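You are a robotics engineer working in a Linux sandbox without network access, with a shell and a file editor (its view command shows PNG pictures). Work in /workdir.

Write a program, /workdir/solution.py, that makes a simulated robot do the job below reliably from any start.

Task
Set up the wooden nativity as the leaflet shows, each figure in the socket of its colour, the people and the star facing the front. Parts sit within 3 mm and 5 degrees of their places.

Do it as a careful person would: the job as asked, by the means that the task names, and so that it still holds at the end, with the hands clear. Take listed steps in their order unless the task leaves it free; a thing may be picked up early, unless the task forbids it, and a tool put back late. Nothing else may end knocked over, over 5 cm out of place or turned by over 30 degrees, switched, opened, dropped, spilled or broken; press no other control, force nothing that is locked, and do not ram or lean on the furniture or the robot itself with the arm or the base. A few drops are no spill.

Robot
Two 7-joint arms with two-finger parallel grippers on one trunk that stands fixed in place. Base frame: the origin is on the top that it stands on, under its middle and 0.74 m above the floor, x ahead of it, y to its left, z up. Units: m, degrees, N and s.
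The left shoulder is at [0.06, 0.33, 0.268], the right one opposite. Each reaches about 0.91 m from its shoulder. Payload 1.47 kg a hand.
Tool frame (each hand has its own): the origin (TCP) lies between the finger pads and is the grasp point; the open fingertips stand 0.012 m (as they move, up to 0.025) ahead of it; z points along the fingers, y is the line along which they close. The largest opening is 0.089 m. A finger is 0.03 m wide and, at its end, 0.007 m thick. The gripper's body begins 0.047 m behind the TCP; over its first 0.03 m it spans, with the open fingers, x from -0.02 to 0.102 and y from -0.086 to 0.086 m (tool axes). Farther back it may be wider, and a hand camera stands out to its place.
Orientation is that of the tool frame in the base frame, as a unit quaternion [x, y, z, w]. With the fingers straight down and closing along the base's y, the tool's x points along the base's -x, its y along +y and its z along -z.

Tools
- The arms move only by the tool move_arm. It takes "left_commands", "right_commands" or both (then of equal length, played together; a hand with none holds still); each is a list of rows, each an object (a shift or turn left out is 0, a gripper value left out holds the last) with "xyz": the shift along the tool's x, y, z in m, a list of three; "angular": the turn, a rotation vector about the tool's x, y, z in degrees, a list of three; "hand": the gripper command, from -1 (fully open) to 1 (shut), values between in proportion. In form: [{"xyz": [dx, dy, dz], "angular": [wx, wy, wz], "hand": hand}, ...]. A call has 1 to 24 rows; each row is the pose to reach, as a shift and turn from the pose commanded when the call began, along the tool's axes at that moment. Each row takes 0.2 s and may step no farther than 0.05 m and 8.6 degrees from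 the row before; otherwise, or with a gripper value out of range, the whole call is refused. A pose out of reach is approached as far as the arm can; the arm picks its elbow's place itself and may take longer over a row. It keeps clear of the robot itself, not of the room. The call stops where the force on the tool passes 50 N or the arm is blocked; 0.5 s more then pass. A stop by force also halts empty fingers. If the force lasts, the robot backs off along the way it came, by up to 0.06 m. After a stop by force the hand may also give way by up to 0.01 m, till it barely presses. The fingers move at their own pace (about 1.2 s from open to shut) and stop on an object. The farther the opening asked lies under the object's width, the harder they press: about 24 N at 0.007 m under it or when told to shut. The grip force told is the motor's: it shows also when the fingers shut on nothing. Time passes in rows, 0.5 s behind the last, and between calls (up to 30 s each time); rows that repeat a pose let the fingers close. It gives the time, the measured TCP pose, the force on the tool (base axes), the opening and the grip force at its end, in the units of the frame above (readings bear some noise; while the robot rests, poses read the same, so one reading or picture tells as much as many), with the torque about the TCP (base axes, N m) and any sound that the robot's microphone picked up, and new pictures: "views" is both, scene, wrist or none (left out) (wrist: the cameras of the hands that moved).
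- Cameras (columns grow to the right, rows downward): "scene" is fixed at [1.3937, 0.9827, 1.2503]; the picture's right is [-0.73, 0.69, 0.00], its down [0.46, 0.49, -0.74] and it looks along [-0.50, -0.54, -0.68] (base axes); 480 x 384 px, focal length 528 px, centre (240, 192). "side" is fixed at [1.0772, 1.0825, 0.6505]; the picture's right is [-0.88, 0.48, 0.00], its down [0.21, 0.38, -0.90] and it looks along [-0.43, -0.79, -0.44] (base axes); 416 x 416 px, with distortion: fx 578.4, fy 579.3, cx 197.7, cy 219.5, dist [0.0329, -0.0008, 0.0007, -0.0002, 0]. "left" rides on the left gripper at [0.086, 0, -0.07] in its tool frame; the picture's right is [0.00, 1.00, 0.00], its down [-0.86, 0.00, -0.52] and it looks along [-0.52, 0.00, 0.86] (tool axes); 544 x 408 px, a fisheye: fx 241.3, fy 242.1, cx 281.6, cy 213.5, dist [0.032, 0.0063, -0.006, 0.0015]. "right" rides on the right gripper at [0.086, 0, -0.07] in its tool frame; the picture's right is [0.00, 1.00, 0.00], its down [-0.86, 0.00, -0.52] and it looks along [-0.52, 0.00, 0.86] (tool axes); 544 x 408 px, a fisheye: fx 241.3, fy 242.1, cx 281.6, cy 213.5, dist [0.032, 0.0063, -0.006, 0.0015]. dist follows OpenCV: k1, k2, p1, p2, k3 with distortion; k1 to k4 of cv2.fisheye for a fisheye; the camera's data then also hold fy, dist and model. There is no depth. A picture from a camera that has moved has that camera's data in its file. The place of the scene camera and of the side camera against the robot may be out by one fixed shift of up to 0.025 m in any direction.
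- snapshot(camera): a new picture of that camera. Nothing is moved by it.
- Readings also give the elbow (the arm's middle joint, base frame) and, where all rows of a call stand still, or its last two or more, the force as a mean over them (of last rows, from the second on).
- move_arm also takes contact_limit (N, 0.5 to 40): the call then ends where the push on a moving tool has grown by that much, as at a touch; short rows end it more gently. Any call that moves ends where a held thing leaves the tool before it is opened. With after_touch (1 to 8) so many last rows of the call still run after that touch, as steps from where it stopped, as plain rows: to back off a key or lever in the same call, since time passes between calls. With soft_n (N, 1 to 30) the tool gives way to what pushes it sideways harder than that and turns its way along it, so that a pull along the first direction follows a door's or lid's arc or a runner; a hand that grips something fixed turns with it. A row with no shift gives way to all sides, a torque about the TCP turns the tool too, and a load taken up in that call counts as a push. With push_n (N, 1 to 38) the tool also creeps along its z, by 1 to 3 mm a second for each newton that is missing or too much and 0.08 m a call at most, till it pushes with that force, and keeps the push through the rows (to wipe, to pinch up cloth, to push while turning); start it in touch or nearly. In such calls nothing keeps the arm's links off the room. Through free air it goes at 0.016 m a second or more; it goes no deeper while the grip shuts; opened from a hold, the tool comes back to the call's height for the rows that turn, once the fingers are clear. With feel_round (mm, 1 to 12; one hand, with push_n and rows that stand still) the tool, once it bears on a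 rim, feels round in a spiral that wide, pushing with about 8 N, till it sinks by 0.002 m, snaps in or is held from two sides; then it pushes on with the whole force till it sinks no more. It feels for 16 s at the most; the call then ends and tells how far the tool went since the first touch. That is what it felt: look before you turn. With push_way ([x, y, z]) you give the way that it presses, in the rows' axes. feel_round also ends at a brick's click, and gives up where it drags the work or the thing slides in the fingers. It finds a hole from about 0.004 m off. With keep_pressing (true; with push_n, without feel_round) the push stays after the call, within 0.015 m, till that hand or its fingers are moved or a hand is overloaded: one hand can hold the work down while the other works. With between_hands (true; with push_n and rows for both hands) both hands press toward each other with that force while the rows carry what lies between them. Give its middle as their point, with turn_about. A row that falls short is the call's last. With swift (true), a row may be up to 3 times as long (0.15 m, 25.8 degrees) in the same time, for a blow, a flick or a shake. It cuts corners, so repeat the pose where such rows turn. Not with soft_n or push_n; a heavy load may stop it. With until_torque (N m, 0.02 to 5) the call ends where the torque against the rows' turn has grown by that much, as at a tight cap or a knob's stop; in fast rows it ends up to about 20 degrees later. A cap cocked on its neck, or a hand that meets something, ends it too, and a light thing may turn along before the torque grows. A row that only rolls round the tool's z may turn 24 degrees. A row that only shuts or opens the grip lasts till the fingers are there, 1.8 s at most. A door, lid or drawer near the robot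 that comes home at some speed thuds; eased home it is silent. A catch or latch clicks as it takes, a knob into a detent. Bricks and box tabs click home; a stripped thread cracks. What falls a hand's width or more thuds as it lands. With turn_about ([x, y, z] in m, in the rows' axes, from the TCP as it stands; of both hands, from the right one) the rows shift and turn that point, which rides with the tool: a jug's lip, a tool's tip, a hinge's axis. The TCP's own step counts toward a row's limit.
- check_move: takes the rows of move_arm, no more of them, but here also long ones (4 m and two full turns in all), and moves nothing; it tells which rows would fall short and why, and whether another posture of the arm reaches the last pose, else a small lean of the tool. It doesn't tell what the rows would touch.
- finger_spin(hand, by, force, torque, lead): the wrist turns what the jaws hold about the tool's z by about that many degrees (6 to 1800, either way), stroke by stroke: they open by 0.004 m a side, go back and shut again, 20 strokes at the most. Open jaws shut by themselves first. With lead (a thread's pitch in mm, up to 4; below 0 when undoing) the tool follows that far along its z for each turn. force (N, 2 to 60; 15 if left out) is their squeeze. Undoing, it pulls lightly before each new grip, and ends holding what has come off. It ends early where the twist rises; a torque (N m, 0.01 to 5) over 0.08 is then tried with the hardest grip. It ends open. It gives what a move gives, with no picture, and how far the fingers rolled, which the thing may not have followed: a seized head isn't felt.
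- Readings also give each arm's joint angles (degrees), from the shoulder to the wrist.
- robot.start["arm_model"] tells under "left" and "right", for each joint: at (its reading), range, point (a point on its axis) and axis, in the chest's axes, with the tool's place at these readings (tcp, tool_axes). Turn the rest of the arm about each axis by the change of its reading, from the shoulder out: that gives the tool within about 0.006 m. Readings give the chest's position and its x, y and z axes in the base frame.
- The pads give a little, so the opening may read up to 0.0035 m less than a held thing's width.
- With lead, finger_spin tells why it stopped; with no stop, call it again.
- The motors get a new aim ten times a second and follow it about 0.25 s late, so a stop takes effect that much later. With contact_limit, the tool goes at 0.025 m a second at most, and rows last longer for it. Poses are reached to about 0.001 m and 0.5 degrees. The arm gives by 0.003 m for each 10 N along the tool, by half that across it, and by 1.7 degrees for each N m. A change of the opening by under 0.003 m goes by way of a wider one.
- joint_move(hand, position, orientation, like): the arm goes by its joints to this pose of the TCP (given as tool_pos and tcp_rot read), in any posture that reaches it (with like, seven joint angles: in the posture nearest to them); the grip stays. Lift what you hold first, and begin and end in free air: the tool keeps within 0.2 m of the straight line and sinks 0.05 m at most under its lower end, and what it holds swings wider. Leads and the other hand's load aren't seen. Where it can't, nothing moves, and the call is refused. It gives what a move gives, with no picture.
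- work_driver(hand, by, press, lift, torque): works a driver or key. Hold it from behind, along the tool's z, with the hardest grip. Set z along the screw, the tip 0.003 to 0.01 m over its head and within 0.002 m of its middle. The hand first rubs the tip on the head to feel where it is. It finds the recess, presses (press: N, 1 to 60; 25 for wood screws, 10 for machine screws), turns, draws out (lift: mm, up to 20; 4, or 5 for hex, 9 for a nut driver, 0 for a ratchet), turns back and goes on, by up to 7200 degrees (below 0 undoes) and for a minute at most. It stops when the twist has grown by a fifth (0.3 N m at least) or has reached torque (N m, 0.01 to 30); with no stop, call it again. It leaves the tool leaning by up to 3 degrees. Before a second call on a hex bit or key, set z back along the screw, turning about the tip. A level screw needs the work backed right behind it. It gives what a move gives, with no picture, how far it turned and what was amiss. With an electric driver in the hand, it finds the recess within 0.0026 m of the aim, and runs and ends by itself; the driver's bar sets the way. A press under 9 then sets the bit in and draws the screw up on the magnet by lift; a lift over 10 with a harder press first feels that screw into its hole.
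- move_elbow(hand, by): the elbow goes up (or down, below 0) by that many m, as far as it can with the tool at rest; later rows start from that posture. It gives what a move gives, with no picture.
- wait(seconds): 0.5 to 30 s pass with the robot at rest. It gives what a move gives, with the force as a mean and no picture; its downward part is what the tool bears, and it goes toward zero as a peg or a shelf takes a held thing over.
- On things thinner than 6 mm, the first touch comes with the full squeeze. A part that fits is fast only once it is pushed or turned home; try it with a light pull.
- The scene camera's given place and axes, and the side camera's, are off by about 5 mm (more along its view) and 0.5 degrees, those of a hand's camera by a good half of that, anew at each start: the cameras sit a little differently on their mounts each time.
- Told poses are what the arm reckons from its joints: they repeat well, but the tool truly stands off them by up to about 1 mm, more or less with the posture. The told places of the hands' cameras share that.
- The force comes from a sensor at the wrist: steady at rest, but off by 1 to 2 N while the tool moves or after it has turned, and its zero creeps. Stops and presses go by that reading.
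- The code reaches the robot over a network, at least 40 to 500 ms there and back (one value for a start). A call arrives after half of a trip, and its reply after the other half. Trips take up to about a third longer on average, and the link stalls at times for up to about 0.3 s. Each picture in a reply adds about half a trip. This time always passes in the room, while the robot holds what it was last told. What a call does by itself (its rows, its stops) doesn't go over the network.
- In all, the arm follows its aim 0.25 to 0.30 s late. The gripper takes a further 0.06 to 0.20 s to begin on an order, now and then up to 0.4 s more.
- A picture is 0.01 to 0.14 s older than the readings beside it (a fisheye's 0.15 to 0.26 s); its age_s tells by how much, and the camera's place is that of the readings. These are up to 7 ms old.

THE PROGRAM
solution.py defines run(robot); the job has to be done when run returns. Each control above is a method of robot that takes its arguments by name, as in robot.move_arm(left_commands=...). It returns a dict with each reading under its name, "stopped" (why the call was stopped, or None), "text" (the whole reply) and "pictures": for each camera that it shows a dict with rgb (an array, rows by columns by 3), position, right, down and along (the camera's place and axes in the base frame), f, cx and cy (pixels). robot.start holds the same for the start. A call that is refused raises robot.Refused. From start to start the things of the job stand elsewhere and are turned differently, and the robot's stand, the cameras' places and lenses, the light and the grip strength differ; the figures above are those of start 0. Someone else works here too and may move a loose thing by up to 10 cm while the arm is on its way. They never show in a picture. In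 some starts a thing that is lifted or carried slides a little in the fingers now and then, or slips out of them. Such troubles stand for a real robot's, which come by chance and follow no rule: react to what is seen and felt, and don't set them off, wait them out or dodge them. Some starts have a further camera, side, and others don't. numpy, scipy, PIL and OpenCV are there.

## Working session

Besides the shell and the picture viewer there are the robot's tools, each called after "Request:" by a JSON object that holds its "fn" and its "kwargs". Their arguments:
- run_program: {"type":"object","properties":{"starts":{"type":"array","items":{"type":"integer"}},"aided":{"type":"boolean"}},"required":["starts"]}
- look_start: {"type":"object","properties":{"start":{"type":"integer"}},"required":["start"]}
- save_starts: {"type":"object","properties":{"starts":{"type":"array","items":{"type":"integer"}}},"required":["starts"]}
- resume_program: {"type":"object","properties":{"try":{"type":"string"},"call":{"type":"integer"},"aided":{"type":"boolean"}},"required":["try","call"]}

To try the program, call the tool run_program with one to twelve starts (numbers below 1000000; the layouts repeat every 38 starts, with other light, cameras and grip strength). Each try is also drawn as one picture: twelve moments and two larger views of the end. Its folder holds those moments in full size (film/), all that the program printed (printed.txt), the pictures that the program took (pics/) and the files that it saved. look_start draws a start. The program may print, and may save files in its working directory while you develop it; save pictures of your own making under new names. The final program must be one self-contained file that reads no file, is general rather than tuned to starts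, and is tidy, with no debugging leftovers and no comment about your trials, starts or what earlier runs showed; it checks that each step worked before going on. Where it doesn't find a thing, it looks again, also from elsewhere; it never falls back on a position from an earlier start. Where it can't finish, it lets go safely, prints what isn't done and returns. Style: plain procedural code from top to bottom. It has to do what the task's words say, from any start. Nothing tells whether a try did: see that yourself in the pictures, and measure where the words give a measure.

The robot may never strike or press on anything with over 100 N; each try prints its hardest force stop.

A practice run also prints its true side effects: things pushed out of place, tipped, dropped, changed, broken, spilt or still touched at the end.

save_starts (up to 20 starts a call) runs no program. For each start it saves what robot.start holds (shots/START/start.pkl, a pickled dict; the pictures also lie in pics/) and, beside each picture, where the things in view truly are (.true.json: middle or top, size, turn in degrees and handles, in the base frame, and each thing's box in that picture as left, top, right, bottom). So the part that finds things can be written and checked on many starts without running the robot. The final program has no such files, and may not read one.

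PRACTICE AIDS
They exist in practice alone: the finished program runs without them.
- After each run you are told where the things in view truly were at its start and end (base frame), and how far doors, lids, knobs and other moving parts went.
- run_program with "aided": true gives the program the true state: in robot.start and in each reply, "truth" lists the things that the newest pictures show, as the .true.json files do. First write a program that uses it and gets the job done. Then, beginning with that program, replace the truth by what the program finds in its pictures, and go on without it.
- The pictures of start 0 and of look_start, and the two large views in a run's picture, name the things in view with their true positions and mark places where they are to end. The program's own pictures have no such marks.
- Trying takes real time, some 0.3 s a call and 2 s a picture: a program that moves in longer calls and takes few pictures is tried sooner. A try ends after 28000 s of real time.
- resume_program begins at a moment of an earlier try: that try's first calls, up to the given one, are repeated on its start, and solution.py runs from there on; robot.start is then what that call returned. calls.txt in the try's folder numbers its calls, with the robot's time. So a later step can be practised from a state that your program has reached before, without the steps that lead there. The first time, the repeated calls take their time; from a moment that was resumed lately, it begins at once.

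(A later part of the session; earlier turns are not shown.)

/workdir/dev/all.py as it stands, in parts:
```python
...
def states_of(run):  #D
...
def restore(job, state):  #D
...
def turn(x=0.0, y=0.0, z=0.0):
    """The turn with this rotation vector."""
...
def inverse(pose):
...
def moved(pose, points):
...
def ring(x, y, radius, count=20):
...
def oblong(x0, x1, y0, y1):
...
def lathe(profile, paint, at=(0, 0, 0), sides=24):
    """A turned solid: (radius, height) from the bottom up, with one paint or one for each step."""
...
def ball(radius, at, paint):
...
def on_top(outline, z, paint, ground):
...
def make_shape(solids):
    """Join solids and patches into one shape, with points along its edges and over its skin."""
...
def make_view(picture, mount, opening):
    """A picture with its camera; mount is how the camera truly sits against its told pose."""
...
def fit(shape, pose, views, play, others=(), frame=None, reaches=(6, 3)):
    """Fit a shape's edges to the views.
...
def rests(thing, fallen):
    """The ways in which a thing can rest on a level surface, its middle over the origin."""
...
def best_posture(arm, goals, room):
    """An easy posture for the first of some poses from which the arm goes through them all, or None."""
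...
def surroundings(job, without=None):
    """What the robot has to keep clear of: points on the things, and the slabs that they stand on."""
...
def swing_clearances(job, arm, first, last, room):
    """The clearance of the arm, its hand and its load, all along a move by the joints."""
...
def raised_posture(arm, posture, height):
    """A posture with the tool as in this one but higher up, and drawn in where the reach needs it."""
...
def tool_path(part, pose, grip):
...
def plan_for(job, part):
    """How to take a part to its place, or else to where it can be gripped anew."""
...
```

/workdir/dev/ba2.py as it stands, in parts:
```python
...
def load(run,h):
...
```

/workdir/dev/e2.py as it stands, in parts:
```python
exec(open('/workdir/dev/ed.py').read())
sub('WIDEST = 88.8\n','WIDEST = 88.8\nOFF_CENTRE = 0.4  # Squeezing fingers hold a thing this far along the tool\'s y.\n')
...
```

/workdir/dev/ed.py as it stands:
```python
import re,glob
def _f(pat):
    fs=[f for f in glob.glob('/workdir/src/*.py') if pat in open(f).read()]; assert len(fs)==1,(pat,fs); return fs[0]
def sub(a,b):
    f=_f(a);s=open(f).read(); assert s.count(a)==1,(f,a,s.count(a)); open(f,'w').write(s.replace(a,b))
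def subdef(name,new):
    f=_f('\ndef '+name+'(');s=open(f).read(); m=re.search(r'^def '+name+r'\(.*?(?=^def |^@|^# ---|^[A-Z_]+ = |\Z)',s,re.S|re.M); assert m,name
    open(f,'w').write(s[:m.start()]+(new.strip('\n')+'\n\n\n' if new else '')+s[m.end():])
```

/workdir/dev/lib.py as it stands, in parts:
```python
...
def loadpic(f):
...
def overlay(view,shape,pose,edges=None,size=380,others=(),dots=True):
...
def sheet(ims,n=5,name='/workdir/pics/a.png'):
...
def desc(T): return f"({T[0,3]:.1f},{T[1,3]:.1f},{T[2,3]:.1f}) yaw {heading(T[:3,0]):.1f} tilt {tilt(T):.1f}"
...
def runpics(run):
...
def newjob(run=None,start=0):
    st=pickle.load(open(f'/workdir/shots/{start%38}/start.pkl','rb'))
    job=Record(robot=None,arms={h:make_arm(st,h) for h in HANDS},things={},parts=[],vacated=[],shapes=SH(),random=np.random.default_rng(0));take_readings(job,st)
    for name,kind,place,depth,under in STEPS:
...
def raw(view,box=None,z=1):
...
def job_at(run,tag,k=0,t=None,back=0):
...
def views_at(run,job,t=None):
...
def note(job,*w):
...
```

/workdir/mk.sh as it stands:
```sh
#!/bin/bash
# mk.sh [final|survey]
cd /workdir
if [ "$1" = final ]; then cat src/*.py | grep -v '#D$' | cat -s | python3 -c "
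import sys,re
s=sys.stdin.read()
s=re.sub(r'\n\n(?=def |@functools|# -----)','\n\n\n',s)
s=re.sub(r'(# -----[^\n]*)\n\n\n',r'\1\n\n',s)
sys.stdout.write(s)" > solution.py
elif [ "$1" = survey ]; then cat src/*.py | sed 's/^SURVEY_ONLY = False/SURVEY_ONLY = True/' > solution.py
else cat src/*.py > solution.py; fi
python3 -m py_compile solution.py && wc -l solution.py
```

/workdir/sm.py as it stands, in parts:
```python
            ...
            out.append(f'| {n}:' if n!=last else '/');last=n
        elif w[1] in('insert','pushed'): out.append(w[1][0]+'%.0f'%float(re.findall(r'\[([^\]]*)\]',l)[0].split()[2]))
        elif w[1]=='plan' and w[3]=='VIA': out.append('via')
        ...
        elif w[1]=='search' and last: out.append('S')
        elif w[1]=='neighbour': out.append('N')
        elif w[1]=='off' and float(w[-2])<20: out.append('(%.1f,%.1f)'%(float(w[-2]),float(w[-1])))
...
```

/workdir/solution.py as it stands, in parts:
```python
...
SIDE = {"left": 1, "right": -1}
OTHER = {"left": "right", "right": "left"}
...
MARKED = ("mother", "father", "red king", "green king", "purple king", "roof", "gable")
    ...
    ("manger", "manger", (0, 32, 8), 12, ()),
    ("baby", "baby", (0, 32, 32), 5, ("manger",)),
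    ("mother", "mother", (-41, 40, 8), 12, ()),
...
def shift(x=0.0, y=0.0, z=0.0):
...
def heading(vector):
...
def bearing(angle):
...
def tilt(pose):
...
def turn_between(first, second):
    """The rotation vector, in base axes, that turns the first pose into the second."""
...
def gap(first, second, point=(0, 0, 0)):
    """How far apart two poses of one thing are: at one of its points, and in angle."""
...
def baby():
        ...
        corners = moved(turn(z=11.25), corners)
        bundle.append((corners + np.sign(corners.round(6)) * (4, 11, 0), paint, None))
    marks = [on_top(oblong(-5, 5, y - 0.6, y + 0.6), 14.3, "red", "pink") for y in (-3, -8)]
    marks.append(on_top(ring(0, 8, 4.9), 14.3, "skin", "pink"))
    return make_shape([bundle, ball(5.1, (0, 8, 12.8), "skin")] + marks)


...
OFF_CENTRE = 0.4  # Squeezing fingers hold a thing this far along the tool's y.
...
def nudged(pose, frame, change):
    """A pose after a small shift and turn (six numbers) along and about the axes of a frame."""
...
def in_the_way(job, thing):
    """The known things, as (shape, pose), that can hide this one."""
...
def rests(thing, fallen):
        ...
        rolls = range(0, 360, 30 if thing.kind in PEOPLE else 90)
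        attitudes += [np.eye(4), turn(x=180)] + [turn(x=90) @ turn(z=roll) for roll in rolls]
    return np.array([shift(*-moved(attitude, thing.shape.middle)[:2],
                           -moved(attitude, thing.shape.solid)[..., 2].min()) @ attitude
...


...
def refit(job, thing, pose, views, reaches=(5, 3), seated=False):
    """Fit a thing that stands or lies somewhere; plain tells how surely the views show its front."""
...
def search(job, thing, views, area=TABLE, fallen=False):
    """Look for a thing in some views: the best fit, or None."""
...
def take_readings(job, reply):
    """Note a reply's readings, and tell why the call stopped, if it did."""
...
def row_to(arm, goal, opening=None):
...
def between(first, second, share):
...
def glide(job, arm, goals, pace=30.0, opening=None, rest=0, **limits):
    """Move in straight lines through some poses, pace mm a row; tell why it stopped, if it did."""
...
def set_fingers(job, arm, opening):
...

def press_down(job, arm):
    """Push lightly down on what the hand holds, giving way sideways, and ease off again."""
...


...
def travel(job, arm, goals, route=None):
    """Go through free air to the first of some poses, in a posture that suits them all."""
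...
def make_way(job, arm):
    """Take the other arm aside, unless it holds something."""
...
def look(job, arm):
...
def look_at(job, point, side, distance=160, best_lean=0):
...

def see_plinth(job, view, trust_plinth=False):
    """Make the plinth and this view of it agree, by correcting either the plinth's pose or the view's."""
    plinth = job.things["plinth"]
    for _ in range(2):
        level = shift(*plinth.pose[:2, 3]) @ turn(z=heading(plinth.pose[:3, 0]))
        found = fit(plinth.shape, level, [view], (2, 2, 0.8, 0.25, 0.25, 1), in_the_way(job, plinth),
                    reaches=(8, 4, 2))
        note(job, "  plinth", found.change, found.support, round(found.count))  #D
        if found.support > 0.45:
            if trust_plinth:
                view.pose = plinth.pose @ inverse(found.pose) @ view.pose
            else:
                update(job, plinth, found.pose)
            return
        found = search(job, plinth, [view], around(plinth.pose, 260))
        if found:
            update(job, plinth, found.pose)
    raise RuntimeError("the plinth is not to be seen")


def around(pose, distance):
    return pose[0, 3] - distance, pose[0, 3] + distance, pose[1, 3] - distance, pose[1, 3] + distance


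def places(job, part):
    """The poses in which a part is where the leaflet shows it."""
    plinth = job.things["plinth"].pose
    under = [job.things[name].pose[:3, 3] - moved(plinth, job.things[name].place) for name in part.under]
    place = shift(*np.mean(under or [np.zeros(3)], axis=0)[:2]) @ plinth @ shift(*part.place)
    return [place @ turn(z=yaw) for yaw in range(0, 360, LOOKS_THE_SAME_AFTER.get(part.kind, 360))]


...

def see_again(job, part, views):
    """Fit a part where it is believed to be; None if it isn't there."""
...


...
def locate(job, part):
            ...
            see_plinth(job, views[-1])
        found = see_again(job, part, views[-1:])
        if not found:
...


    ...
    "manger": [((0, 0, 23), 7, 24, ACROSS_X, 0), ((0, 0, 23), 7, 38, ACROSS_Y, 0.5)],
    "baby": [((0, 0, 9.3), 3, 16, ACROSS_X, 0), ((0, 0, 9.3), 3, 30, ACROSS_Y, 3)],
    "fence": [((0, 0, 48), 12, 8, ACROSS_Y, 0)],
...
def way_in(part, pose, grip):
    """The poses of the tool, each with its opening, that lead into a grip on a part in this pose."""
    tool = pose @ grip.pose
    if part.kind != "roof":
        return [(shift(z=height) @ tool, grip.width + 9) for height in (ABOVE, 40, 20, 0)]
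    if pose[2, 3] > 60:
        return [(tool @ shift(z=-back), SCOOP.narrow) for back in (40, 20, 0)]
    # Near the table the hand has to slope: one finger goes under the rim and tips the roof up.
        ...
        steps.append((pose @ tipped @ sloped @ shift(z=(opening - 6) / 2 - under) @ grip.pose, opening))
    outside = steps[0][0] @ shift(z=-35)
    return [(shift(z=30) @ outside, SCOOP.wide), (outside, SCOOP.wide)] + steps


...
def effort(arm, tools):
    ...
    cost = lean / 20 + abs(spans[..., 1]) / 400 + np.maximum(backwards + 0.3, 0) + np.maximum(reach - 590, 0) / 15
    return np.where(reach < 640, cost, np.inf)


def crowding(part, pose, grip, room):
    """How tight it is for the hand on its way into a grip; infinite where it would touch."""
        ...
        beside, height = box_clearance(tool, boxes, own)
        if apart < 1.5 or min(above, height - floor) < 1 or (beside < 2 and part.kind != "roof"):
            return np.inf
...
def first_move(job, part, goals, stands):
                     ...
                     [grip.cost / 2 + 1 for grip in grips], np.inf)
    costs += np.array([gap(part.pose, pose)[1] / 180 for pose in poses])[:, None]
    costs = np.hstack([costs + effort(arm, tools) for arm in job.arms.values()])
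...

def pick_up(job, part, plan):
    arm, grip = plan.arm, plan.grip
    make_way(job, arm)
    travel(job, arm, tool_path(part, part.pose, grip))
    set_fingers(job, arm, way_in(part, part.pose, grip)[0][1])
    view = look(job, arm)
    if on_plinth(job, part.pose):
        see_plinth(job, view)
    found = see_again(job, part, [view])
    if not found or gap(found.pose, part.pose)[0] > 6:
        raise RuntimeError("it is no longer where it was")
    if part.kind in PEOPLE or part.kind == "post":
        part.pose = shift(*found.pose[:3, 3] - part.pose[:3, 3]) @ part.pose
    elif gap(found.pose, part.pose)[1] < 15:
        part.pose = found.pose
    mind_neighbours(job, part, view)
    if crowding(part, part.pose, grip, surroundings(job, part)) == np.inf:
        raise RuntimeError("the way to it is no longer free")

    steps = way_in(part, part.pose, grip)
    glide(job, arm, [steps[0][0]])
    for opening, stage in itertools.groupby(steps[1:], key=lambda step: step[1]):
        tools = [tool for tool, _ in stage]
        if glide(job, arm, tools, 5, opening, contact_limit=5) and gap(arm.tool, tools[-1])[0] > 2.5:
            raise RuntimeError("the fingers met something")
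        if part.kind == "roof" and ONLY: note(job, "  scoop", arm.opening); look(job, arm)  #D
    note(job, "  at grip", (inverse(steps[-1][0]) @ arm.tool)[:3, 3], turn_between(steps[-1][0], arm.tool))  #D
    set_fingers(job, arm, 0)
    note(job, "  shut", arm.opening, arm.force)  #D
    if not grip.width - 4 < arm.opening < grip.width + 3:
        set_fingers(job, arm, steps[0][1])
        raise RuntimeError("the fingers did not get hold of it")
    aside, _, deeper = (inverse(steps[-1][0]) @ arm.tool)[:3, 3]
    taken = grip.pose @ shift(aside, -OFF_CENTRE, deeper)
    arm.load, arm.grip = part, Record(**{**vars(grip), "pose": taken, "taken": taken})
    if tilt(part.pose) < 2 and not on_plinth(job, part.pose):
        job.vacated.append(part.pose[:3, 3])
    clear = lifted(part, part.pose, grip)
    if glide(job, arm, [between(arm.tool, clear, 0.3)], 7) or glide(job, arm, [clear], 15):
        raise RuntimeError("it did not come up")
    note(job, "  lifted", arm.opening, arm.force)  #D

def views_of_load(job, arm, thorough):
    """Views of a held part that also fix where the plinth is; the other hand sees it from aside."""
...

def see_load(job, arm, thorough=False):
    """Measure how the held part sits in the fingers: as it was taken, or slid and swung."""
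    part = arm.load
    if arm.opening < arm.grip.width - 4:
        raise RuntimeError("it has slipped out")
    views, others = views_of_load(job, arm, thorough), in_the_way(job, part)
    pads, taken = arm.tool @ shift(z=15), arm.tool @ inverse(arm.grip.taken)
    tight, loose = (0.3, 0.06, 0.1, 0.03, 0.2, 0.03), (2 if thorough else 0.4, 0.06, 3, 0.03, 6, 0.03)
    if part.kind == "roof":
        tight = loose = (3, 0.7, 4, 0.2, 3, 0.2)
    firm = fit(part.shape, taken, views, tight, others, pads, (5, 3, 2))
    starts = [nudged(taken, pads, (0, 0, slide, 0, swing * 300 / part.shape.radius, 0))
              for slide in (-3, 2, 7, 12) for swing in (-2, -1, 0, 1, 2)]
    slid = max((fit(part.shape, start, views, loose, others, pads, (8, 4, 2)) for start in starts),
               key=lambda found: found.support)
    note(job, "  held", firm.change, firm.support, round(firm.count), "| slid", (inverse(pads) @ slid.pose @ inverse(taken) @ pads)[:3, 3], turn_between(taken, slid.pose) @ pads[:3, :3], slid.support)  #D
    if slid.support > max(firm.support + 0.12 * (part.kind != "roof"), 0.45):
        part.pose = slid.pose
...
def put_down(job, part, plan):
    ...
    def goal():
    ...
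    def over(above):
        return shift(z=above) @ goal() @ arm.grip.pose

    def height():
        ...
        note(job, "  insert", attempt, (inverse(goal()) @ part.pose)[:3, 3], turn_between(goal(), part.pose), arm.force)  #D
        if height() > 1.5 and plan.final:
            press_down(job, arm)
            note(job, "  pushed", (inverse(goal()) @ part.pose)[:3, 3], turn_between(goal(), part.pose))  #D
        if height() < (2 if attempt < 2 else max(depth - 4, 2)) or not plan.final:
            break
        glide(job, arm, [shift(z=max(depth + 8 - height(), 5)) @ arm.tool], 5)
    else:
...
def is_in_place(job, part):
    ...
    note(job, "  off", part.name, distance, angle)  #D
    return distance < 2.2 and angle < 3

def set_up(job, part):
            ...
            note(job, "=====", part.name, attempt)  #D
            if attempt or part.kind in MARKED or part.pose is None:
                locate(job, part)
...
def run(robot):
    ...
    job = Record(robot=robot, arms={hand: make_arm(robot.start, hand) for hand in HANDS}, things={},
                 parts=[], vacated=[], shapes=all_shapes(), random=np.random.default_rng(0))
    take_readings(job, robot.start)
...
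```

Request:
{"fn": "resume_program", "kwargs": {"try": "013_start1", "call": 299}}

```text
start 1: the program ran to its end; ended at 527 s after 17 calls; force stops 0; side effects: none; picture: runs/014_start1/film.png
truly, at the start (base frame, m): nativity plinth middle [0.536, 0.042, 0.01], turned -178.0 degrees; painted back wall middle [0.431, -0.255, 0.057], turned 90.0 degrees; little fence middle [0.481, -0.305, 0.036], turned 90.0 degrees; stable post middle [0.455, -0.365, 0.066], turned 90.0 degrees; little fence middle [0.481, -0.205, 0.036], turned 90.0 degrees; stable post middle [0.455, -0.145, 0.066], turned 90.0 degrees; straw roof middle [0.618, -0.255, 0.031], turned 90.0 degrees; flowered gable middle [0.71, -0.261, 0.027], turned -100.0 degrees; gilt star middle [0.531, -0.155, 0.03], turned 90.0 degrees; mother figure middle [0.505, 0.369, 0.042], turned 90.0 degrees; father figure middle [0.445, 0.444, 0.042], turned 90.0 degrees; angel figure middle [0.445, 0.294, 0.042], turned 90.0 degrees; red king figure middle [0.505, 0.444, 0.042], turned 90.0 degrees; green king figure middle [0.445, 0.369, 0.042], turned 90.0 degrees; purple king figure middle [0.506, 0.294, 0.042], turned 90.0 degrees; llama figure middle [0.565, 0.446, 0.044], turned 90.0 degrees
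truly, at the end (base frame, m): nativity plinth middle [0.535, 0.042, 0.01], turned -178.0 degrees; painted back wall middle [0.537, -0.036, 0.057], turned -178.0 degrees; little fence middle [0.658, -0.032, 0.036], turned 2.0 degrees; stable post middle [0.607, 0.036, 0.066], turned 90.0 degrees; little fence middle [0.416, -0.04, 0.036], turned 2.0 degrees; stable post middle [0.463, 0.032, 0.066], turned 91.0 degrees; straw roof middle [0.623, -0.256, 0.031], turned 95.0 degrees; flowered gable middle [0.71, -0.261, 0.027], turned -100.0 degrees; gilt star middle [0.531, -0.155, 0.03], turned 90.0 degrees; mother figure middle [0.577, 0.003, 0.042], turned -177.0 degrees; father figure middle [0.495, 0.0, 0.042], turned -177.0 degrees; angel figure middle [0.445, 0.294, 0.042], turned 90.0 degrees; red king figure middle [0.505, 0.444, 0.042], turned 90.0 degrees; green king figure middle [0.445, 0.369, 0.042], turned 90.0 degrees; purple king figure middle [0.506, 0.294, 0.042], turned 90.0 degrees; llama figure middle [0.565, 0.446, 0.044], turned 90.0 degrees
roof: the fingers did not get hold of it
Not done: roof
```

```bash
cd /workdir; ls -d runs/014*; r=$(basename runs/014*); ls runs/$r/pics | grep png | tail -12; cut -c1-140 runs/$r/log.txt | tail -12; cat > dev/d.py <<'E'
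exec(open('/workdir/dev/lib.py').read())
ps=sorted(runpics(sys.argv[1]))[-int(sys.argv[2]):]
ims=[np.rot90(raw(make_view(loadpic(f),np.eye(4),30),(122,40,402,320),1.6),int(sys.argv[3])) for c,h,f in ps]
sheet(ims,4)
E
timeout 60 python3 dev/d.py $r 5 1
```

```text
runs/014_start1
340_right.png
344_right.png
347_right.png
349_right.png
351_right.png
354_right.png
 508.2   off roof 279.56 92.76
 508.2   plan right final [-98.    55.68   3.  ] [-0. -1.  0.] [-1.  0. -0.] 460 18.78 [0.   2.32]
 508.2   travel right [ 540. -352.  150.] [ -5.   7.   0. 161.  -5. -42.  91.] 1 5.1 8
 513.3   travel right [ 540. -352.   93.] [ -5.  22.   0. 158.  -4. -54.  90.] 0 1.1 8
 515.7   see roof [-0.78 -0.58 -0.  ] [-0.    0.    1.05] sup 0.76 183 plain 5.61
 519.8   scoop 27.1
 521.7   scoop 26.4
 523.3   scoop 21.1
 524.4   scoop 13.2
 524.4   at grip [0.63 0.22 0.01] [0.09 0.13 0.12]
 525.6   shut 0.0 [0.2 0.  0. ]
 527.0   TROUBLE roof the fingers did not get hold of it
```

View /workdir/pics/a.png

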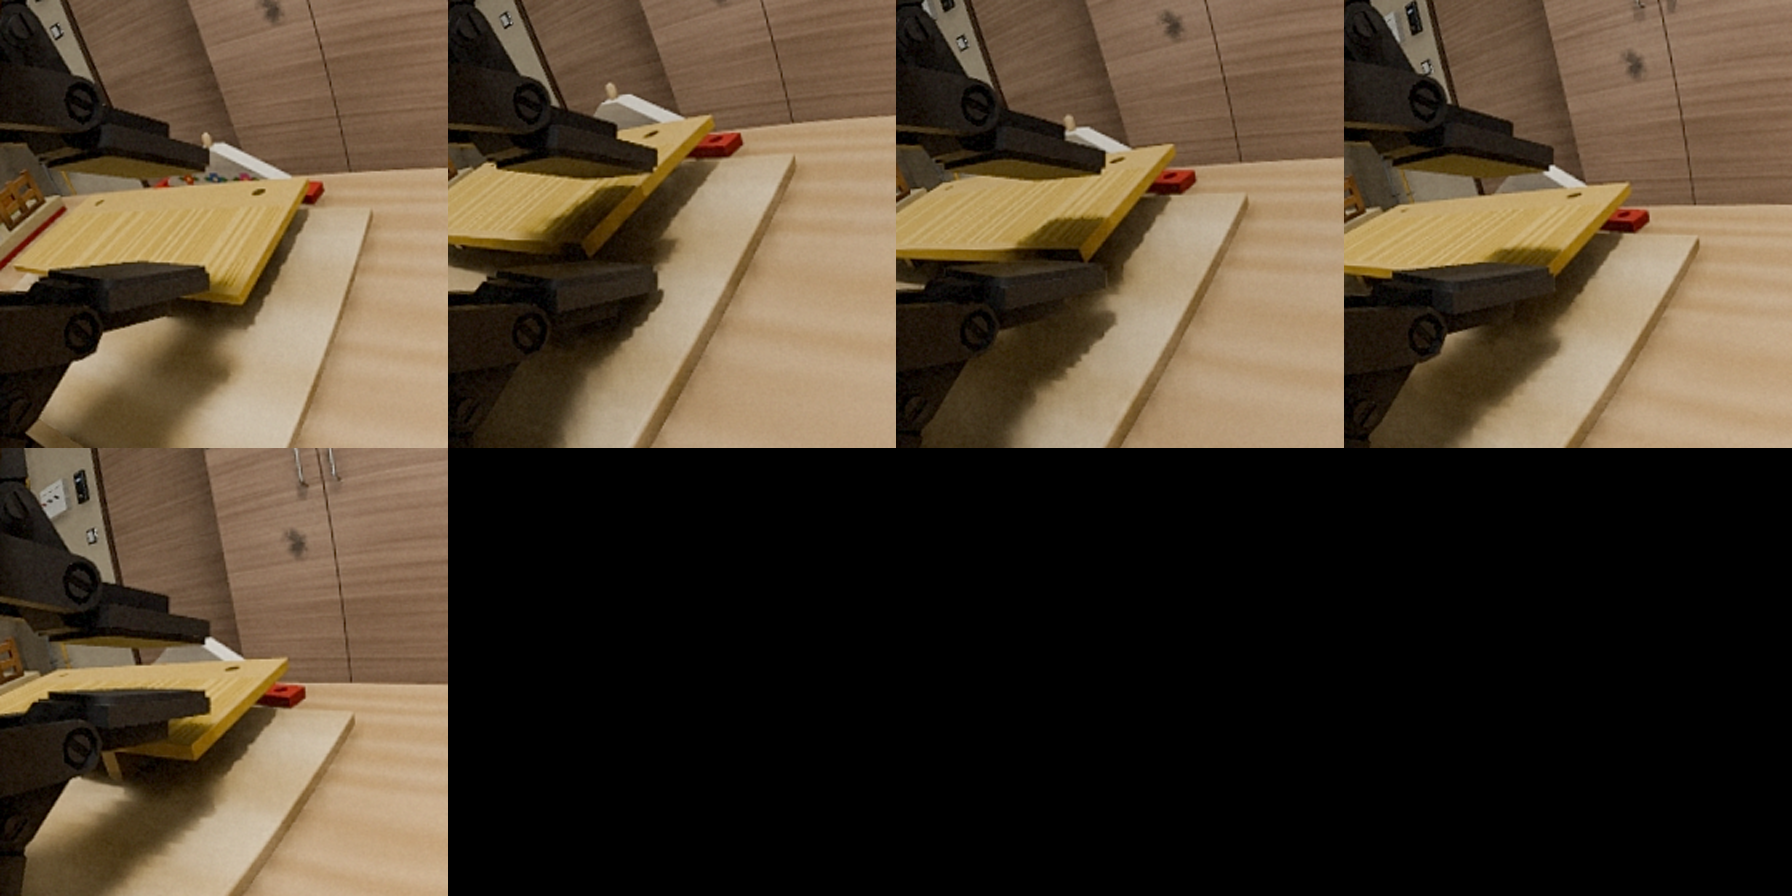

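```bash
cd /workdir && cat > dev/tb.py <<'E'
exec(open('/workdir/dev/lib.py').read())
def build(p):
    q=np.linspace(0,np.pi/2,4);r=p['r'];H=p['H']
    prof=[(max(r*np.sin(a),.1),r-r*np.cos(a)) for a in q]
    prof=[(0,0)]+prof+[(a,H-z) for a,z in prof[::-1]]+[(0,H)]
    b=[]
    for c,paint,_ in lathe(prof,'pink',sides=16):
        c=moved(turn(z=11.25),c);b.append((c+np.sign(c.round(6))*(8-r,p['L']-r,0),paint,None))
    m=[on_top(oblong(-5,5,y-p['bw'],y+p['bw']),H,'red','pink') for y in (p['b1'],p['b2'])]
    m.append(on_top(ring(0,p['hy'],p['hr2']),H,'skin','pink'))
    return make_shape([b,ball(p['hr'],(0,p['hy'],p['hz']),'skin')]+m)
D=[]
for r in sorted(glob.glob('runs/013*')+glob.glob('runs/012*')):
    r=r[5:];job=job_at(r,'===== manger')
    for s in states_of(r):
        if s['tag'].startswith('see baby') or (s['tag'].startswith('held') and 'baby' in [a['load'] for a in s['arms'].values()] and D[-1][3]!='held') or (s['tag'].startswith(('see mother','see father')) and abs(s['poses']['plinth'][1,3]-s['poses'][s['tag'].split()[1]][1,3])<100):
            restore(job,s);b=job.things['baby'];v=views_at(r,job);k=s['tag'][:5].strip()
            if k=='held': a=[a for a in job.arms.values() if a.load][0];b.pose=a.tool@inverse(a.grip.taken)
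            D.append([v,b.pose,[(job.things[n].shape,job.things[n].pose) for n in('manger','mother','father')],k])
print(len(D))
def score(p,upd=False):
    sh=build(p);s=[]
    for d in D:
        f=fit(sh,d[1],[d[0]],(2,2,0.02,0,0,2),d[2],frame=d[1],reaches=(5,3) if upd else (2,));s.append((f.support-.25)*f.count)
        if upd:d[1]=f.pose
    return np.mean(s)
p=dict(r=4,H=14.3,L=15,b1=-3,b2=-8,bw=.6,hy=8,hz=12.8,hr=5.1,hr2=4.9)
score(p,1);best=score(p);print(best)
for st in(.6,.6,.3):
    for k in p:
        for sg in(1,-1):
            n=0
            while n<4:
                q=dict(p);q[k]=round(p[k]+sg*st,2)
                try:s=score(q)
                except Exception:s=0
                if s>best+.05:best=s;p=q;n+=1
                else:break
            if n:break
    score(p,1);best=score(p);print(best,p,flush=True)
sh=build(p);sheet([overlay(d[0],sh,d[1],fit(sh,d[1],[d[0]],(0,)*6,d[2]).sights[0][1],size=300) for d in D[:36:2]],6)
E
timeout 500 python3 dev/tb.py; cat > dev/a.py <<'E'
exec(open('/workdir/dev/lib.py').read())
job=job_at('013_start20','plan left VIA');p=job.things['green king'];pl=plan_for(job,p);print(desc(pl.goal))
room=surroundings(job,p);print(best_posture(pl.arm,tool_path(p,pl.goal,pl.grip),room))
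job=job_at('013_start20','lifted',t=831.3);p=job.things['green king'];a=job.arms['left'];g=tool_path(p,pl.goal,a.grip)[::-1]
q=best_posture(a,g,room);print(q,a.joints)
if q is not None:
  for h in (150,210,280):
    s,e=raised_posture(a,a.joints,h),raised_posture(a,q,h);print([swing_clearances(job,a,x,y,room).round() for x,y in((a.joints,s),(s,e),(e,q))])
E
timeout 100 python3 dev/a.py
```

```text
40
39.21911020318733
43.976022844995285 {'r': 4, 'H': 14.3, 'L': 15.6, 'b1': -3, 'b2': -8, 'bw': 0.6, 'hy': 7.4, 'hz': 14.6, 'hr': 5.1, 'hr2': 5.5}
45.62447512920487 {'r': 4, 'H': 14.3, 'L': 15.6, 'b1': -3, 'b2': -8, 'bw': 0.6, 'hy': 8.0, 'hz': 13.4, 'hr': 5.1, 'hr2': 5.5}
47.72715868664232 {'r': 4.3, 'H': 14.3, 'L': 15.6, 'b1': -3, 'b2': -8, 'bw': 0.9, 'hy': 8.0, 'hz': 13.4, 'hr': 5.1, 'hr2': 5.8}
(257.9,-343.1,-0.0) yaw 90.0 tilt 0.0
[ 55.51  48.43  29.84  74.97 -37.6   52.58  50.09]
[ 55.47  48.4   29.84  74.99 -37.57  52.58  50.04] [-10.6  -8.    1.3 148.3  22.9  33.2 -73.7]
[array([30., 30., 30., 30., 30.]), array([ 30.,  30.,  30.,  30.,  30.,  30.,  30.,  30.,  30.,  30.,  30.,  30.,  30.,  30.,  30.,  30.,  30.,  30.,  30.,  30.,  30.,  30.,  30.,  30.,  30.,  30.,  30.,  30.,  27.,  19.,  10.,   3.,
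         3.,   3.,   3.,   3.,   3.,  -3.,  -3.,  -7., -11., -11.,  -6.,  -6.,  -2.,   2.,   9.,  19.,  29.,  30.,  30.,  30.,  30.,  30.,  30.,  30.,  30.,  30.,  30.,  30.,  30.,  30.,  30.,  30.,
        30.,  30.,  30.,  30.,  30.,  30.,  30.,  30.,  30.,  30.,  30.,  30.,  30.,  30.,  29.,  27.,  25.,  24.,  23.,  23.,  24.,  25.,  26.]), array([26., 30., 30., 30.])]
[array([30., 30., 30., 30., 30., 30., 30., 30., 30., 30., 30.]), array([30., 30., 30., 30., 30., 30., 30., 30., 30., 30., 30., 30., 30., 30., 30., 30., 30., 30., 30., 30., 30., 30., 30., 30., 30., 30., 30., 30., 30., 30., 30., 30., 30., 30., 30., 30., 24., 18.,
       15.,  8.,  2.,  0.,  1.,  4., 14., 24., 30., 30., 30., 30., 30., 30., 30., 30., 30., 30., 30., 30., 30., 30., 30., 30., 30., 30., 30., 30., 30., 30., 30., 30., 30., 30., 26., 20., 15., 10.,
        6.,  2., -1., -4., -6., -7., -8., -8., -7., -6., -4.]), array([-4.,  0.,  5., 11., 18., 26., 30., 30., 30.])]
[array([30., 30., 30., 30., 30., 30., 30., 30., 30., 30., 30., 30., 30., 30., 30., 30., 30.]), array([ 30.,  30.,  30.,  30.,  30.,  30.,  30.,  30.,  30.,  30.,  30.,  30.,  30.,  30.,  30.,  30.,  30.,  30.,  30.,  30.,  30.,  30.,  30.,  30.,  30.,  30.,  30.,  30.,  30.,  30.,  30.,  30.,
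        30.,  30.,  30.,  30.,  30.,  30.,  30.,  30.,  30.,  30.,  30.,  30.,  30.,  30.,  30.,  30.,  30.,  30.,  30.,  30.,  30.,  30.,  30.,  30.,  30.,  30.,  30.,  30.,  30.,  30.,  30.,  30.,
        30.,  30.,  30.,  30.,  30.,  30.,  30.,  30.,  25.,  18.,  12.,   6.,   1.,  -4.,  -9., -12., -16., -18., -20., -22., -23., -23., -22., -21., -19.]), array([-19., -21., -21., -20., -18., -15., -11.,  -6.,   1.,   8.,  15.,  24.,  30.,  30.,  30.])]
```

View /workdir/pics/a.png

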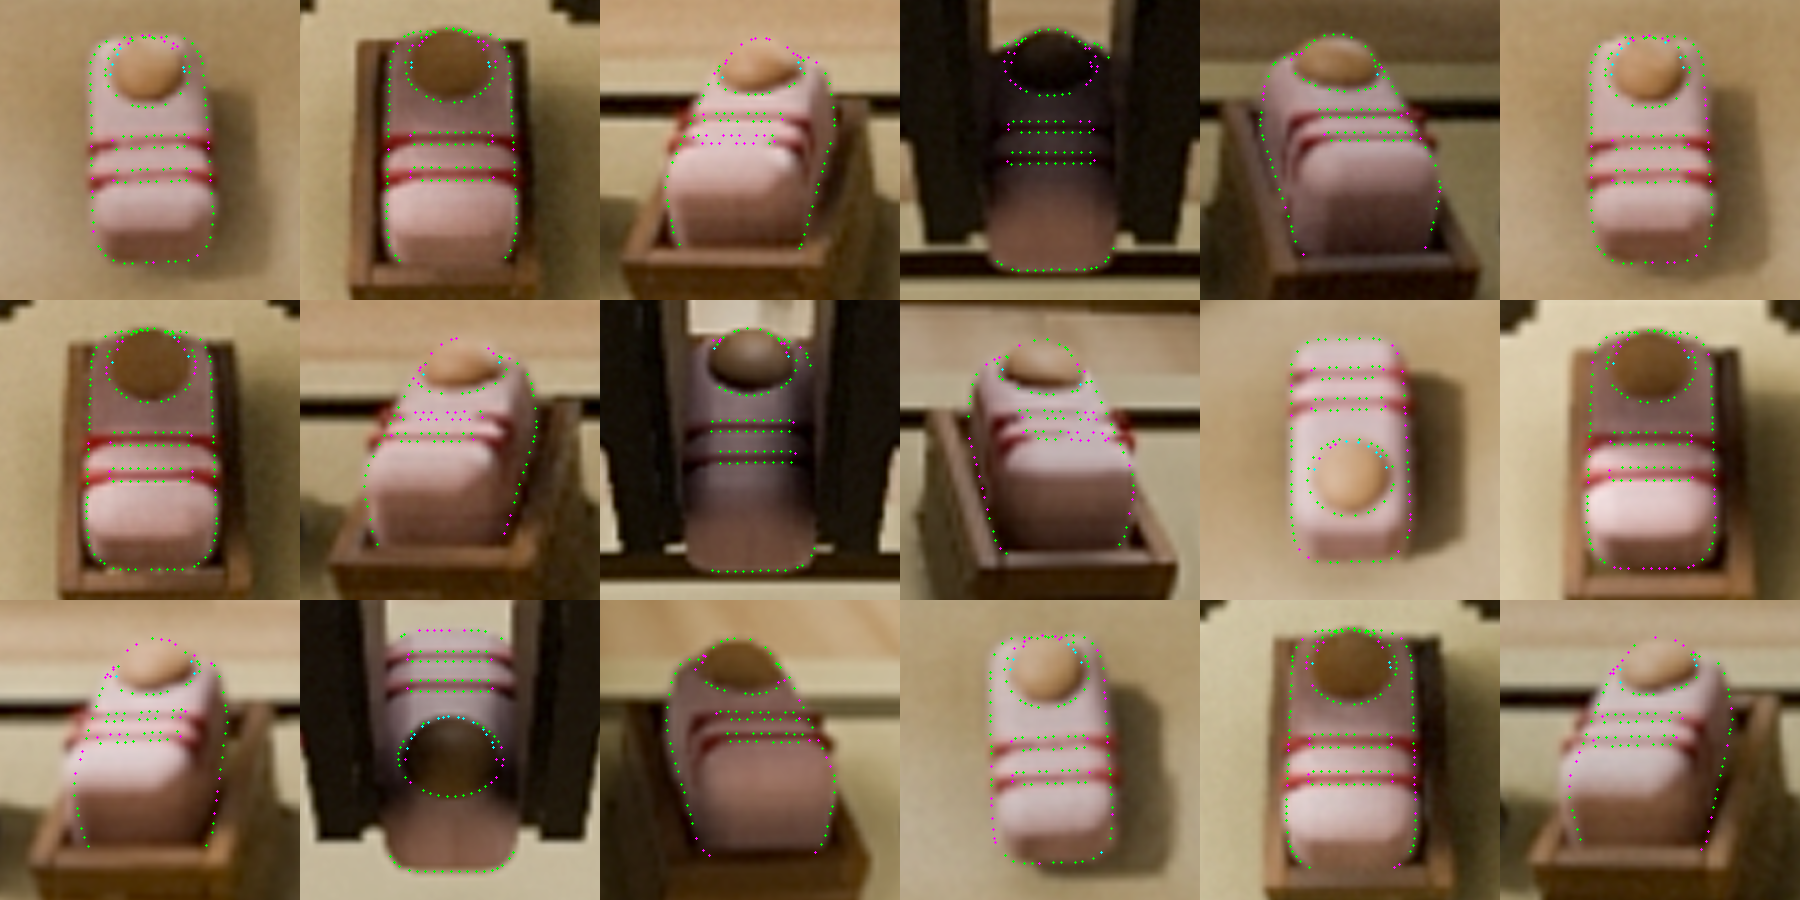

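```bash
cd /workdir && cat > dev/e3.py <<'E'
exec(open('/workdir/dev/ed.py').read())
sub('(4, 11, 0)','(4, 11.6, 0)');sub('y - 0.6, y + 0.6','y - 0.75, y + 0.75');sub('ring(0, 8, 4.9)','ring(0, 8, 5.5)');sub('(0, 8, 12.8)','(0, 8, 13.2)')
sub('(0, 32, 32), 5, ("manger",))','(0, 32, 32), 5, ())')
sub('((0, 0, 9.3), 3, 30, ACROSS_Y, 3)','((0, 0, 9.3), 3, 32, ACROSS_Y, 3)')
subdef('press_down','''
def press_down(job, arm, wiggle):
    """Push lightly down on what the hand holds, either giving way sideways or going round in small rings."""
    rows, how = [row_to(arm, arm.tool)] * 9, {"push_n": 8, "soft_n": 2}
    if wiggle:
        rings = np.r_[ring(0, 0, 1.1, 8), ring(0, 0, 1.9, 12), np.zeros((3, 2))]
        rows, how = [row_to(arm, shift(*aside) @ arm.tool) for aside in rings], {"push_n": 4}
    take_readings(job, job.robot.move_arm(**{arm.hand + "_commands": rows}, **how,
                                          push_way=(-arm.tool[2, :3]).tolist()))
''')
sub('''        if height() > 1.5 and plan.final:
            press_down(job, arm)
            note(job, "  pushed", (inverse(goal()) @ part.pose)[:3, 3], turn_between(goal(), part.pose))  #D
        if height() < (2 if attempt < 2 else max(depth - 4, 2)) or not plan.final:
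            break
''','''        if height() < 1.5 or not plan.final:
            break
        for wiggle in (False, True, False):
            if height() > 1.5:
                press_down(job, arm, wiggle)
                note(job, "  wiggled" if wiggle else "  pushed", (inverse(goal()) @ part.pose)[:3, 3], turn_between(goal(), part.pose), arm.force)  #D
        if height() < (2 if attempt < 2 else max(depth - 4, 2)):
            glide(job, arm, [shift(z=1.5) @ arm.tool])
            break
''')
sub('''        return shift(z=above) @ goal() @ arm.grip.pose
''','''        return shift(z=above) @ way_in(part, goal(), arm.grip)[-1][0]
''')
sub('for back in (40, 20, 0)]','for back in (40, 27, 14, 0)]')
sub('''    outside = steps[0][0] @ shift(z=-35)
    return [(shift(z=30) @ outside, SCOOP.wide), (outside, SCOOP.wide)] + steps
''','''    return [(shift(z=up) @ steps[0][0] @ shift(z=-back), SCOOP.wide) for up, back in ((30, 35), (0, 35), (0, 15))] + steps
''')
sub('''    """The poses of the tool, each with its opening, that lead into a grip on a part in this pose."""''',
'''    """The poses of the tool, each with its opening, that lead into a grip on a part in this pose.

    The fingers shut at the fourth.  Those that follow, if any, bring the hand level.
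    """''')
subdef('pick_up','''
def pick_up(job, part, plan):
    arm, grip = plan.arm, plan.grip
    make_way(job, arm)
    travel(job, arm, tool_path(part, part.pose, grip))
    set_fingers(job, arm, way_in(part, part.pose, grip)[0][1])
    view = look(job, arm)
    if on_plinth(job, part.pose):
        see_plinth(job, view)
    found = see_again(job, part, view)
    if not found or gap(found.pose, part.pose)[0] > 6:
        raise RuntimeError("it is no longer where it was")
    if found.plain > 25 or part.kind not in MARKED:
        part.pose = found.pose
    else:
        part.pose = shift(*found.pose[:3, 3] - part.pose[:3, 3]) @ part.pose
    mind_neighbours(job, part, view)
    tools, openings = zip(*way_in(part, part.pose, grip))
    if gap(arm.tool, tools[0])[1] > 12 or crowding(part, part.pose, grip, surroundings(job, part), -1) == np.inf:
        raise RuntimeError("the way to it is no longer free")

    glide(job, arm, tools[:1])
    if glide(job, arm, tools[1:4], 5, contact_limit=5) and gap(arm.tool, tools[3])[0] > 2.5:
        raise RuntimeError("the fingers met something")
    aside, _, deeper = (inverse(tools[3]) @ arm.tool)[:3, 3]
    set_fingers(job, arm, 0)
    note(job, "  shut", arm.opening, aside, deeper, arm.force)  #D
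    glide(job, arm, tools[4:], 3.5)
    if part.kind == "roof": note(job, "  scoop", arm.opening, arm.force)  #D
    if not grip.width - 4 < arm.opening < grip.width + 4:
        set_fingers(job, arm, max(openings[0], arm.opening + 6))
        raise RuntimeError("the fingers did not get hold of it")
    taken = grip.pose @ shift(aside, -OFF_CENTRE, deeper)
    arm.load, arm.grip = part, Record(**{**vars(grip), "pose": taken, "taken": taken})
    if tilt(part.pose) < 2 and not on_plinth(job, part.pose):
        job.vacated.append(part.pose[:3, 3])
    clear = lifted(part, part.pose, grip)
    if glide(job, arm, [between(arm.tool, clear, 0.3)], 7) or glide(job, arm, [clear], 15):
        raise RuntimeError("it did not come up")
    note(job, "  lifted", arm.opening, arm.force)  #D
''')
sub('def crowding(part, pose, grip, room):','def crowding(part, pose, grip, room, margin=1.5):')
sub('if apart < 1.5 or min(above, height - floor) < 1 or (beside < 2 and part.kind != "roof"):',
    'if min(apart, above + 0.5, height - floor + 0.5) < margin or (beside < 2 and part.kind != "roof"):')
sub('return np.where(reach < 640, cost, np.inf)','return np.where((reach < 640) & (tools[..., 1, 3] * SIDE[arm.hand] > -270), cost, np.inf)')
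sub('costs += np.array([gap(part.pose, pose)[1] / 180 for pose in poses])[:, None]',
    'costs += np.array([gap(part.pose, pose)[1] / 180 + gap(goals[0], pose)[0] / 400 for pose in poses])[:, None]')
subdef('views_of_load','''
def view_from_aside(job, arm, own_views):
    """The other hand's view of what this one holds, brought into line with the plinth."""
    part, side = arm.load, heading(job.arms[OTHER[arm.hand]].points[0] * (8, 1, 0))
    if own_views:
        side = heading(arm.tool[:3, 1] * (arm.tool[:3, 1] @ bearing(side)))
    view = look_at(job, moved(part.pose, part.shape.middle), side, 210, -30 if own_views else 0)
    see_plinth(job, view, trust_plinth=bool(own_views))
    return view


def fit_load(job, arm, views):
    """Two fits of a held part: as it was taken, and as it may have slid and swung between the pads."""
    part, others = arm.load, in_the_way(job, arm.load)
    pads, taken = arm.tool @ shift(z=15), arm.tool @ inverse(arm.grip.taken)
    firm = fit(part.shape, taken, views, (0.3, 0.06, 0.1, 0.03, 0.2, 0.03), others, pads, (5, 3, 2))
    play = (3, 0.7, 4, 0.2, 3, 0.2) if part.kind == "roof" else (0.4 * len(views) ** 3, 0.06, 3, 0.03, 6, 0.03)
    starts = [nudged(taken, pads, (0, 0, slide, 0, swing * 300 / part.shape.radius, 0))
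              for slide in (-3, 2, 7, 12) for swing in (-2, -1, 0, 1, 2)]
    slid = max((fit(part.shape, start, views, play, others, pads, (8, 4, 2)) for start in starts + [part.pose]),
               key=lambda found: (found.support - 0.25) * found.count)
    note(job, "  held", firm.change, firm.support, round(firm.count), "| slid", (inverse(pads) @ slid.pose @ inverse(taken) @ pads)[:3, 3], turn_between(taken, slid.pose) @ pads[:3, :3], slid.support, len(views))  #D
    if firm.support < 0.35:
        firm.pose = taken
    return firm, slid
''')
subdef('see_load','''
def see_load(job, arm, thorough=False):
    """Measure the plinth, and how the held part sits in the fingers; in doubt, with both cameras."""
    part, views, is_roof = arm.load, [], arm.load.kind == "roof"
    if arm.opening < arm.grip.width - 4:
        raise RuntimeError("it has slipped out")
    if not is_roof:
        views.append(look(job, arm))
        see_plinth(job, views[0])
        firm, slid = fit_load(job, arm, views)
        thorough = thorough or slid.support > firm.support + 0.13
    if is_roof or thorough:
        views.append(view_from_aside(job, arm, views))
        firm, slid = fit_load(job, arm, views)
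    part.pose = slid.pose if slid.support > max(firm.support + 0.08 * (not is_roof), 0.4) else firm.pose
    arm.grip.pose = inverse(part.pose) @ arm.tool
''')
subdef('see_plinth','''
def see_plinth(job, view, trust_plinth=False):
    """Make the plinth and this view of it agree, by correcting either the plinth's pose or the view's."""
    plinth = job.things["plinth"]
    level = shift(*plinth.pose[:2, 3]) @ turn(z=heading(plinth.pose[:3, 0]))
    found = fit(plinth.shape, level, [view], (2, 2, 0.8, 0.25, 0.25, 1), in_the_way(job, plinth),
                reaches=(8, 4, 2))
    note(job, "  plinth", found.change, found.support, round(found.count))  #D
    if found.count < 45:
        return
    if found.support < 0.3:
        job.plinth_in_doubt = True
        raise RuntimeError("the plinth is no longer where it was")
    if trust_plinth:
        view.pose = plinth.pose @ inverse(found.pose) @ view.pose
    else:
        update(job, plinth, found.pose)


def find_plinth_again(job):
    """Look for the plinth round where it was, by its sockets and its outline."""
    plinth = job.things["plinth"]
    views = [look_at(job, plinth.pose[:3, 3], heading(-plinth.pose[:3, 1]) + side, 300) for side in (-50, 50)]
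    found = fit(plinth.shape, plinth.pose, views, (3, 3, 0, 0, 0, 2), in_the_way(job, plinth), reaches=(8, 4, 3))
    if found.support < 0.4:
        found = search(job, plinth, views, around(plinth.pose, 300))
    if not found:
        raise RuntimeError("the plinth is not to be seen")
    update(job, plinth, found.pose)
    job.plinth_in_doubt = False
''')
sub('parts=[], vacated=[], shapes','parts=[], vacated=[], plinth_in_doubt=False, shapes')
sub('''            if attempt or part.kind in MARKED''','''            if job.plinth_in_doubt:
                find_plinth_again(job)
            if attempt or part.kind in MARKED''')
subdef('see_again','''
def see_again(job, part, view):
    """Fit a part where it is believed to be, or else tilted or not fully seated; None if it isn't there."""
    distance = off_its_place(job, part)[0]
    found = refit(job, part, part.pose, [view], seated=distance < 3)
    if found.support < 0.6:
        seat = shift(*places(job, part)[0][:3, 3] - part.pose[:3, 3]) @ part.pose
        starts = [shift(z=height) @ seat for height in (0, 6, 12)] if distance < 15 else [part.pose]
        fits = [refit(job, part, start, [view], (8, 5, 3), seated=True) for start in starts]
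        found = max(fits + [found], key=lambda other: other.support + 0.12 * (other is found))
    note(job, "  see", part.name, found.pose[:3, 3] - part.pose[:3, 3], turn_between(part.pose, found.pose), "sup", found.support, round(found.count), "plain", found.plain)  #D
    return found if found.support > 0.42 and found.count > 30 else None
''')
sub('see_again(job, part, views[-1:])','see_again(job, part, views[-1])')
sub('return distance < 2.2 and angle < 3','return distance < 3 and angle < 3.3')
sub('''        attitudes += [np.eye(4), turn(x=180)] + [turn(x=90) @ turn(z=roll) for roll in rolls]
''','''        others = [turn(x=180)] + [turn(x=90) @ turn(z=roll) for roll in rolls]
        heights = [np.ptp(moved(attitude, thing.shape.solid)[..., 2]) for attitude in others]
        attitudes += [np.eye(4)] + list(itertools.compress(others, heights < 1.7 * np.min(heights)))
''')
E
python3 dev/e3.py; sed -i "s/in('insert','pushed')/in('insert','pushed','wiggled')/; s/elif w\[1\]=='neighbour'/elif w[1]=='held' and w[-1]=='2': out.append('H2')\n        elif w[1]=='neighbour'/" sm.py; sed -i 's/vacated=\[\],shapes/vacated=[],plinth_in_doubt=False,shapes/' dev/lib.py; ./mk.sh; grep -ah "  see " runs/013*/log.txt | awk '{for(i=1;i<=NF;i++) if($i=="sup") print $3, ($4 ~ /^\[/ ? "" : $4), $(i+1)}' | awk '{k=(NF==3?$2:$1); v=$NF; n[k]++; s[k]+=v; if(!(k in m)||v<m[k]) m[k]=v} END{for(k in n) printf "%s %.2f min %.2f; ", k, s[k]/n[k], m[k]}'; echo; grep -ah "  plinth" runs/013*/log.txt | awk '$(NF-1)<0.5{printf "%s/%s ", $(NF-1), $NF}'; python3 -m pyflakes solution.py 2>/dev/null | head
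```

```text
1841 solution.py
star 0.70 min 0.64; manger 0.65 min 0.53; king 0.71 min 0.58; gable 0.65 min 0.58; fence 0.71 min 0.62; angel 0.72 min 0.64; mother 0.72 min 0.63; llama 0.64 min 0.54; father 0.74 min 0.63; baby 0.64 min 0.57; wall 0.57 min 0.25; roof 0.58 min 0.37; ox 0.68 min 0.59; post 0.76 min 0.66; donkey 0.65 min 0.59; 
0.0/0 0.0/0 0.0/0 0.0/0 0.46/32 0.0/0 0.0/0 0.0/0 0.0/0 0.0/0 0.0/0 0.0/0 0.0/0 0.48/169 0.45/128 0.45/128 0.42/181 0.42/181 0.46/170 0.42/186 0.42/186 
```

```bash
cd /workdir && python3 - <<'E'
exec(open('/workdir/dev/ed.py').read())
sub('if found.plain > 25 or part.kind not in MARKED:','if found.plain > 25 and part.kind != "post":')
E
./mk.sh; cat > dev/a.py <<'E'
exec(open('/workdir/dev/lib.py').read())
VERB=1
r='013_start0';job=job_at(r,'see wall',1);v=views_at(r,job);f=see_again(job,job.things['wall'],v);print(f and desc(f.pose))
print([(p.kind,len(rests(p,True))) for p in job.parts])
job=job_at('013_start1','plan right final',t=508.0);pl=plan_for(job,job.things['roof']);print(pl.grip.pose[:3,3],pl.final)
job=job_at('013_start20','plan left VIA');pl=plan_for(job,job.things['green king']);print(desc(pl.goal))
job=job_at('013_start2','held',t=767.1);t=time.time();fit_load(job,job.arms['left'],[views_at('013_start2',job)]);print(time.time()-t)
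E
timeout 200 python3 dev/a.py
```

```text
1841 solution.py
  see wall [-0.32  3.8   5.31] [ 3.96  0.13 -0.19] sup 0.63 499 plain inf
(433.2,68.2,12.9) yaw 89.6 tilt 4.0
[('manger', 7), ('baby', 5), ('mother', 14), ('father', 14), ('ox', 4), ('donkey', 4), ('wall', 4), ('fence', 4), ('fence', 4), ('post', 6), ('post', 6), ('roof', 3), ('gable', 4), ('star', 4), ('llama', 4), ('angel', 14), ('red king', 14), ('green king', 14), ('purple king', 14)]
[-106.68    0.      3.  ] False
(530.5,-30.4,20.1) yaw -45.0 tilt 0.0
  held [-0.18  0.07 -0.03 -0.    0.03  0.01] 0.47 81 | slid [-0.13  0.05  5.02] [-0.01 -5.26  0.  ] 0.57 1
0.27889084815979004
```

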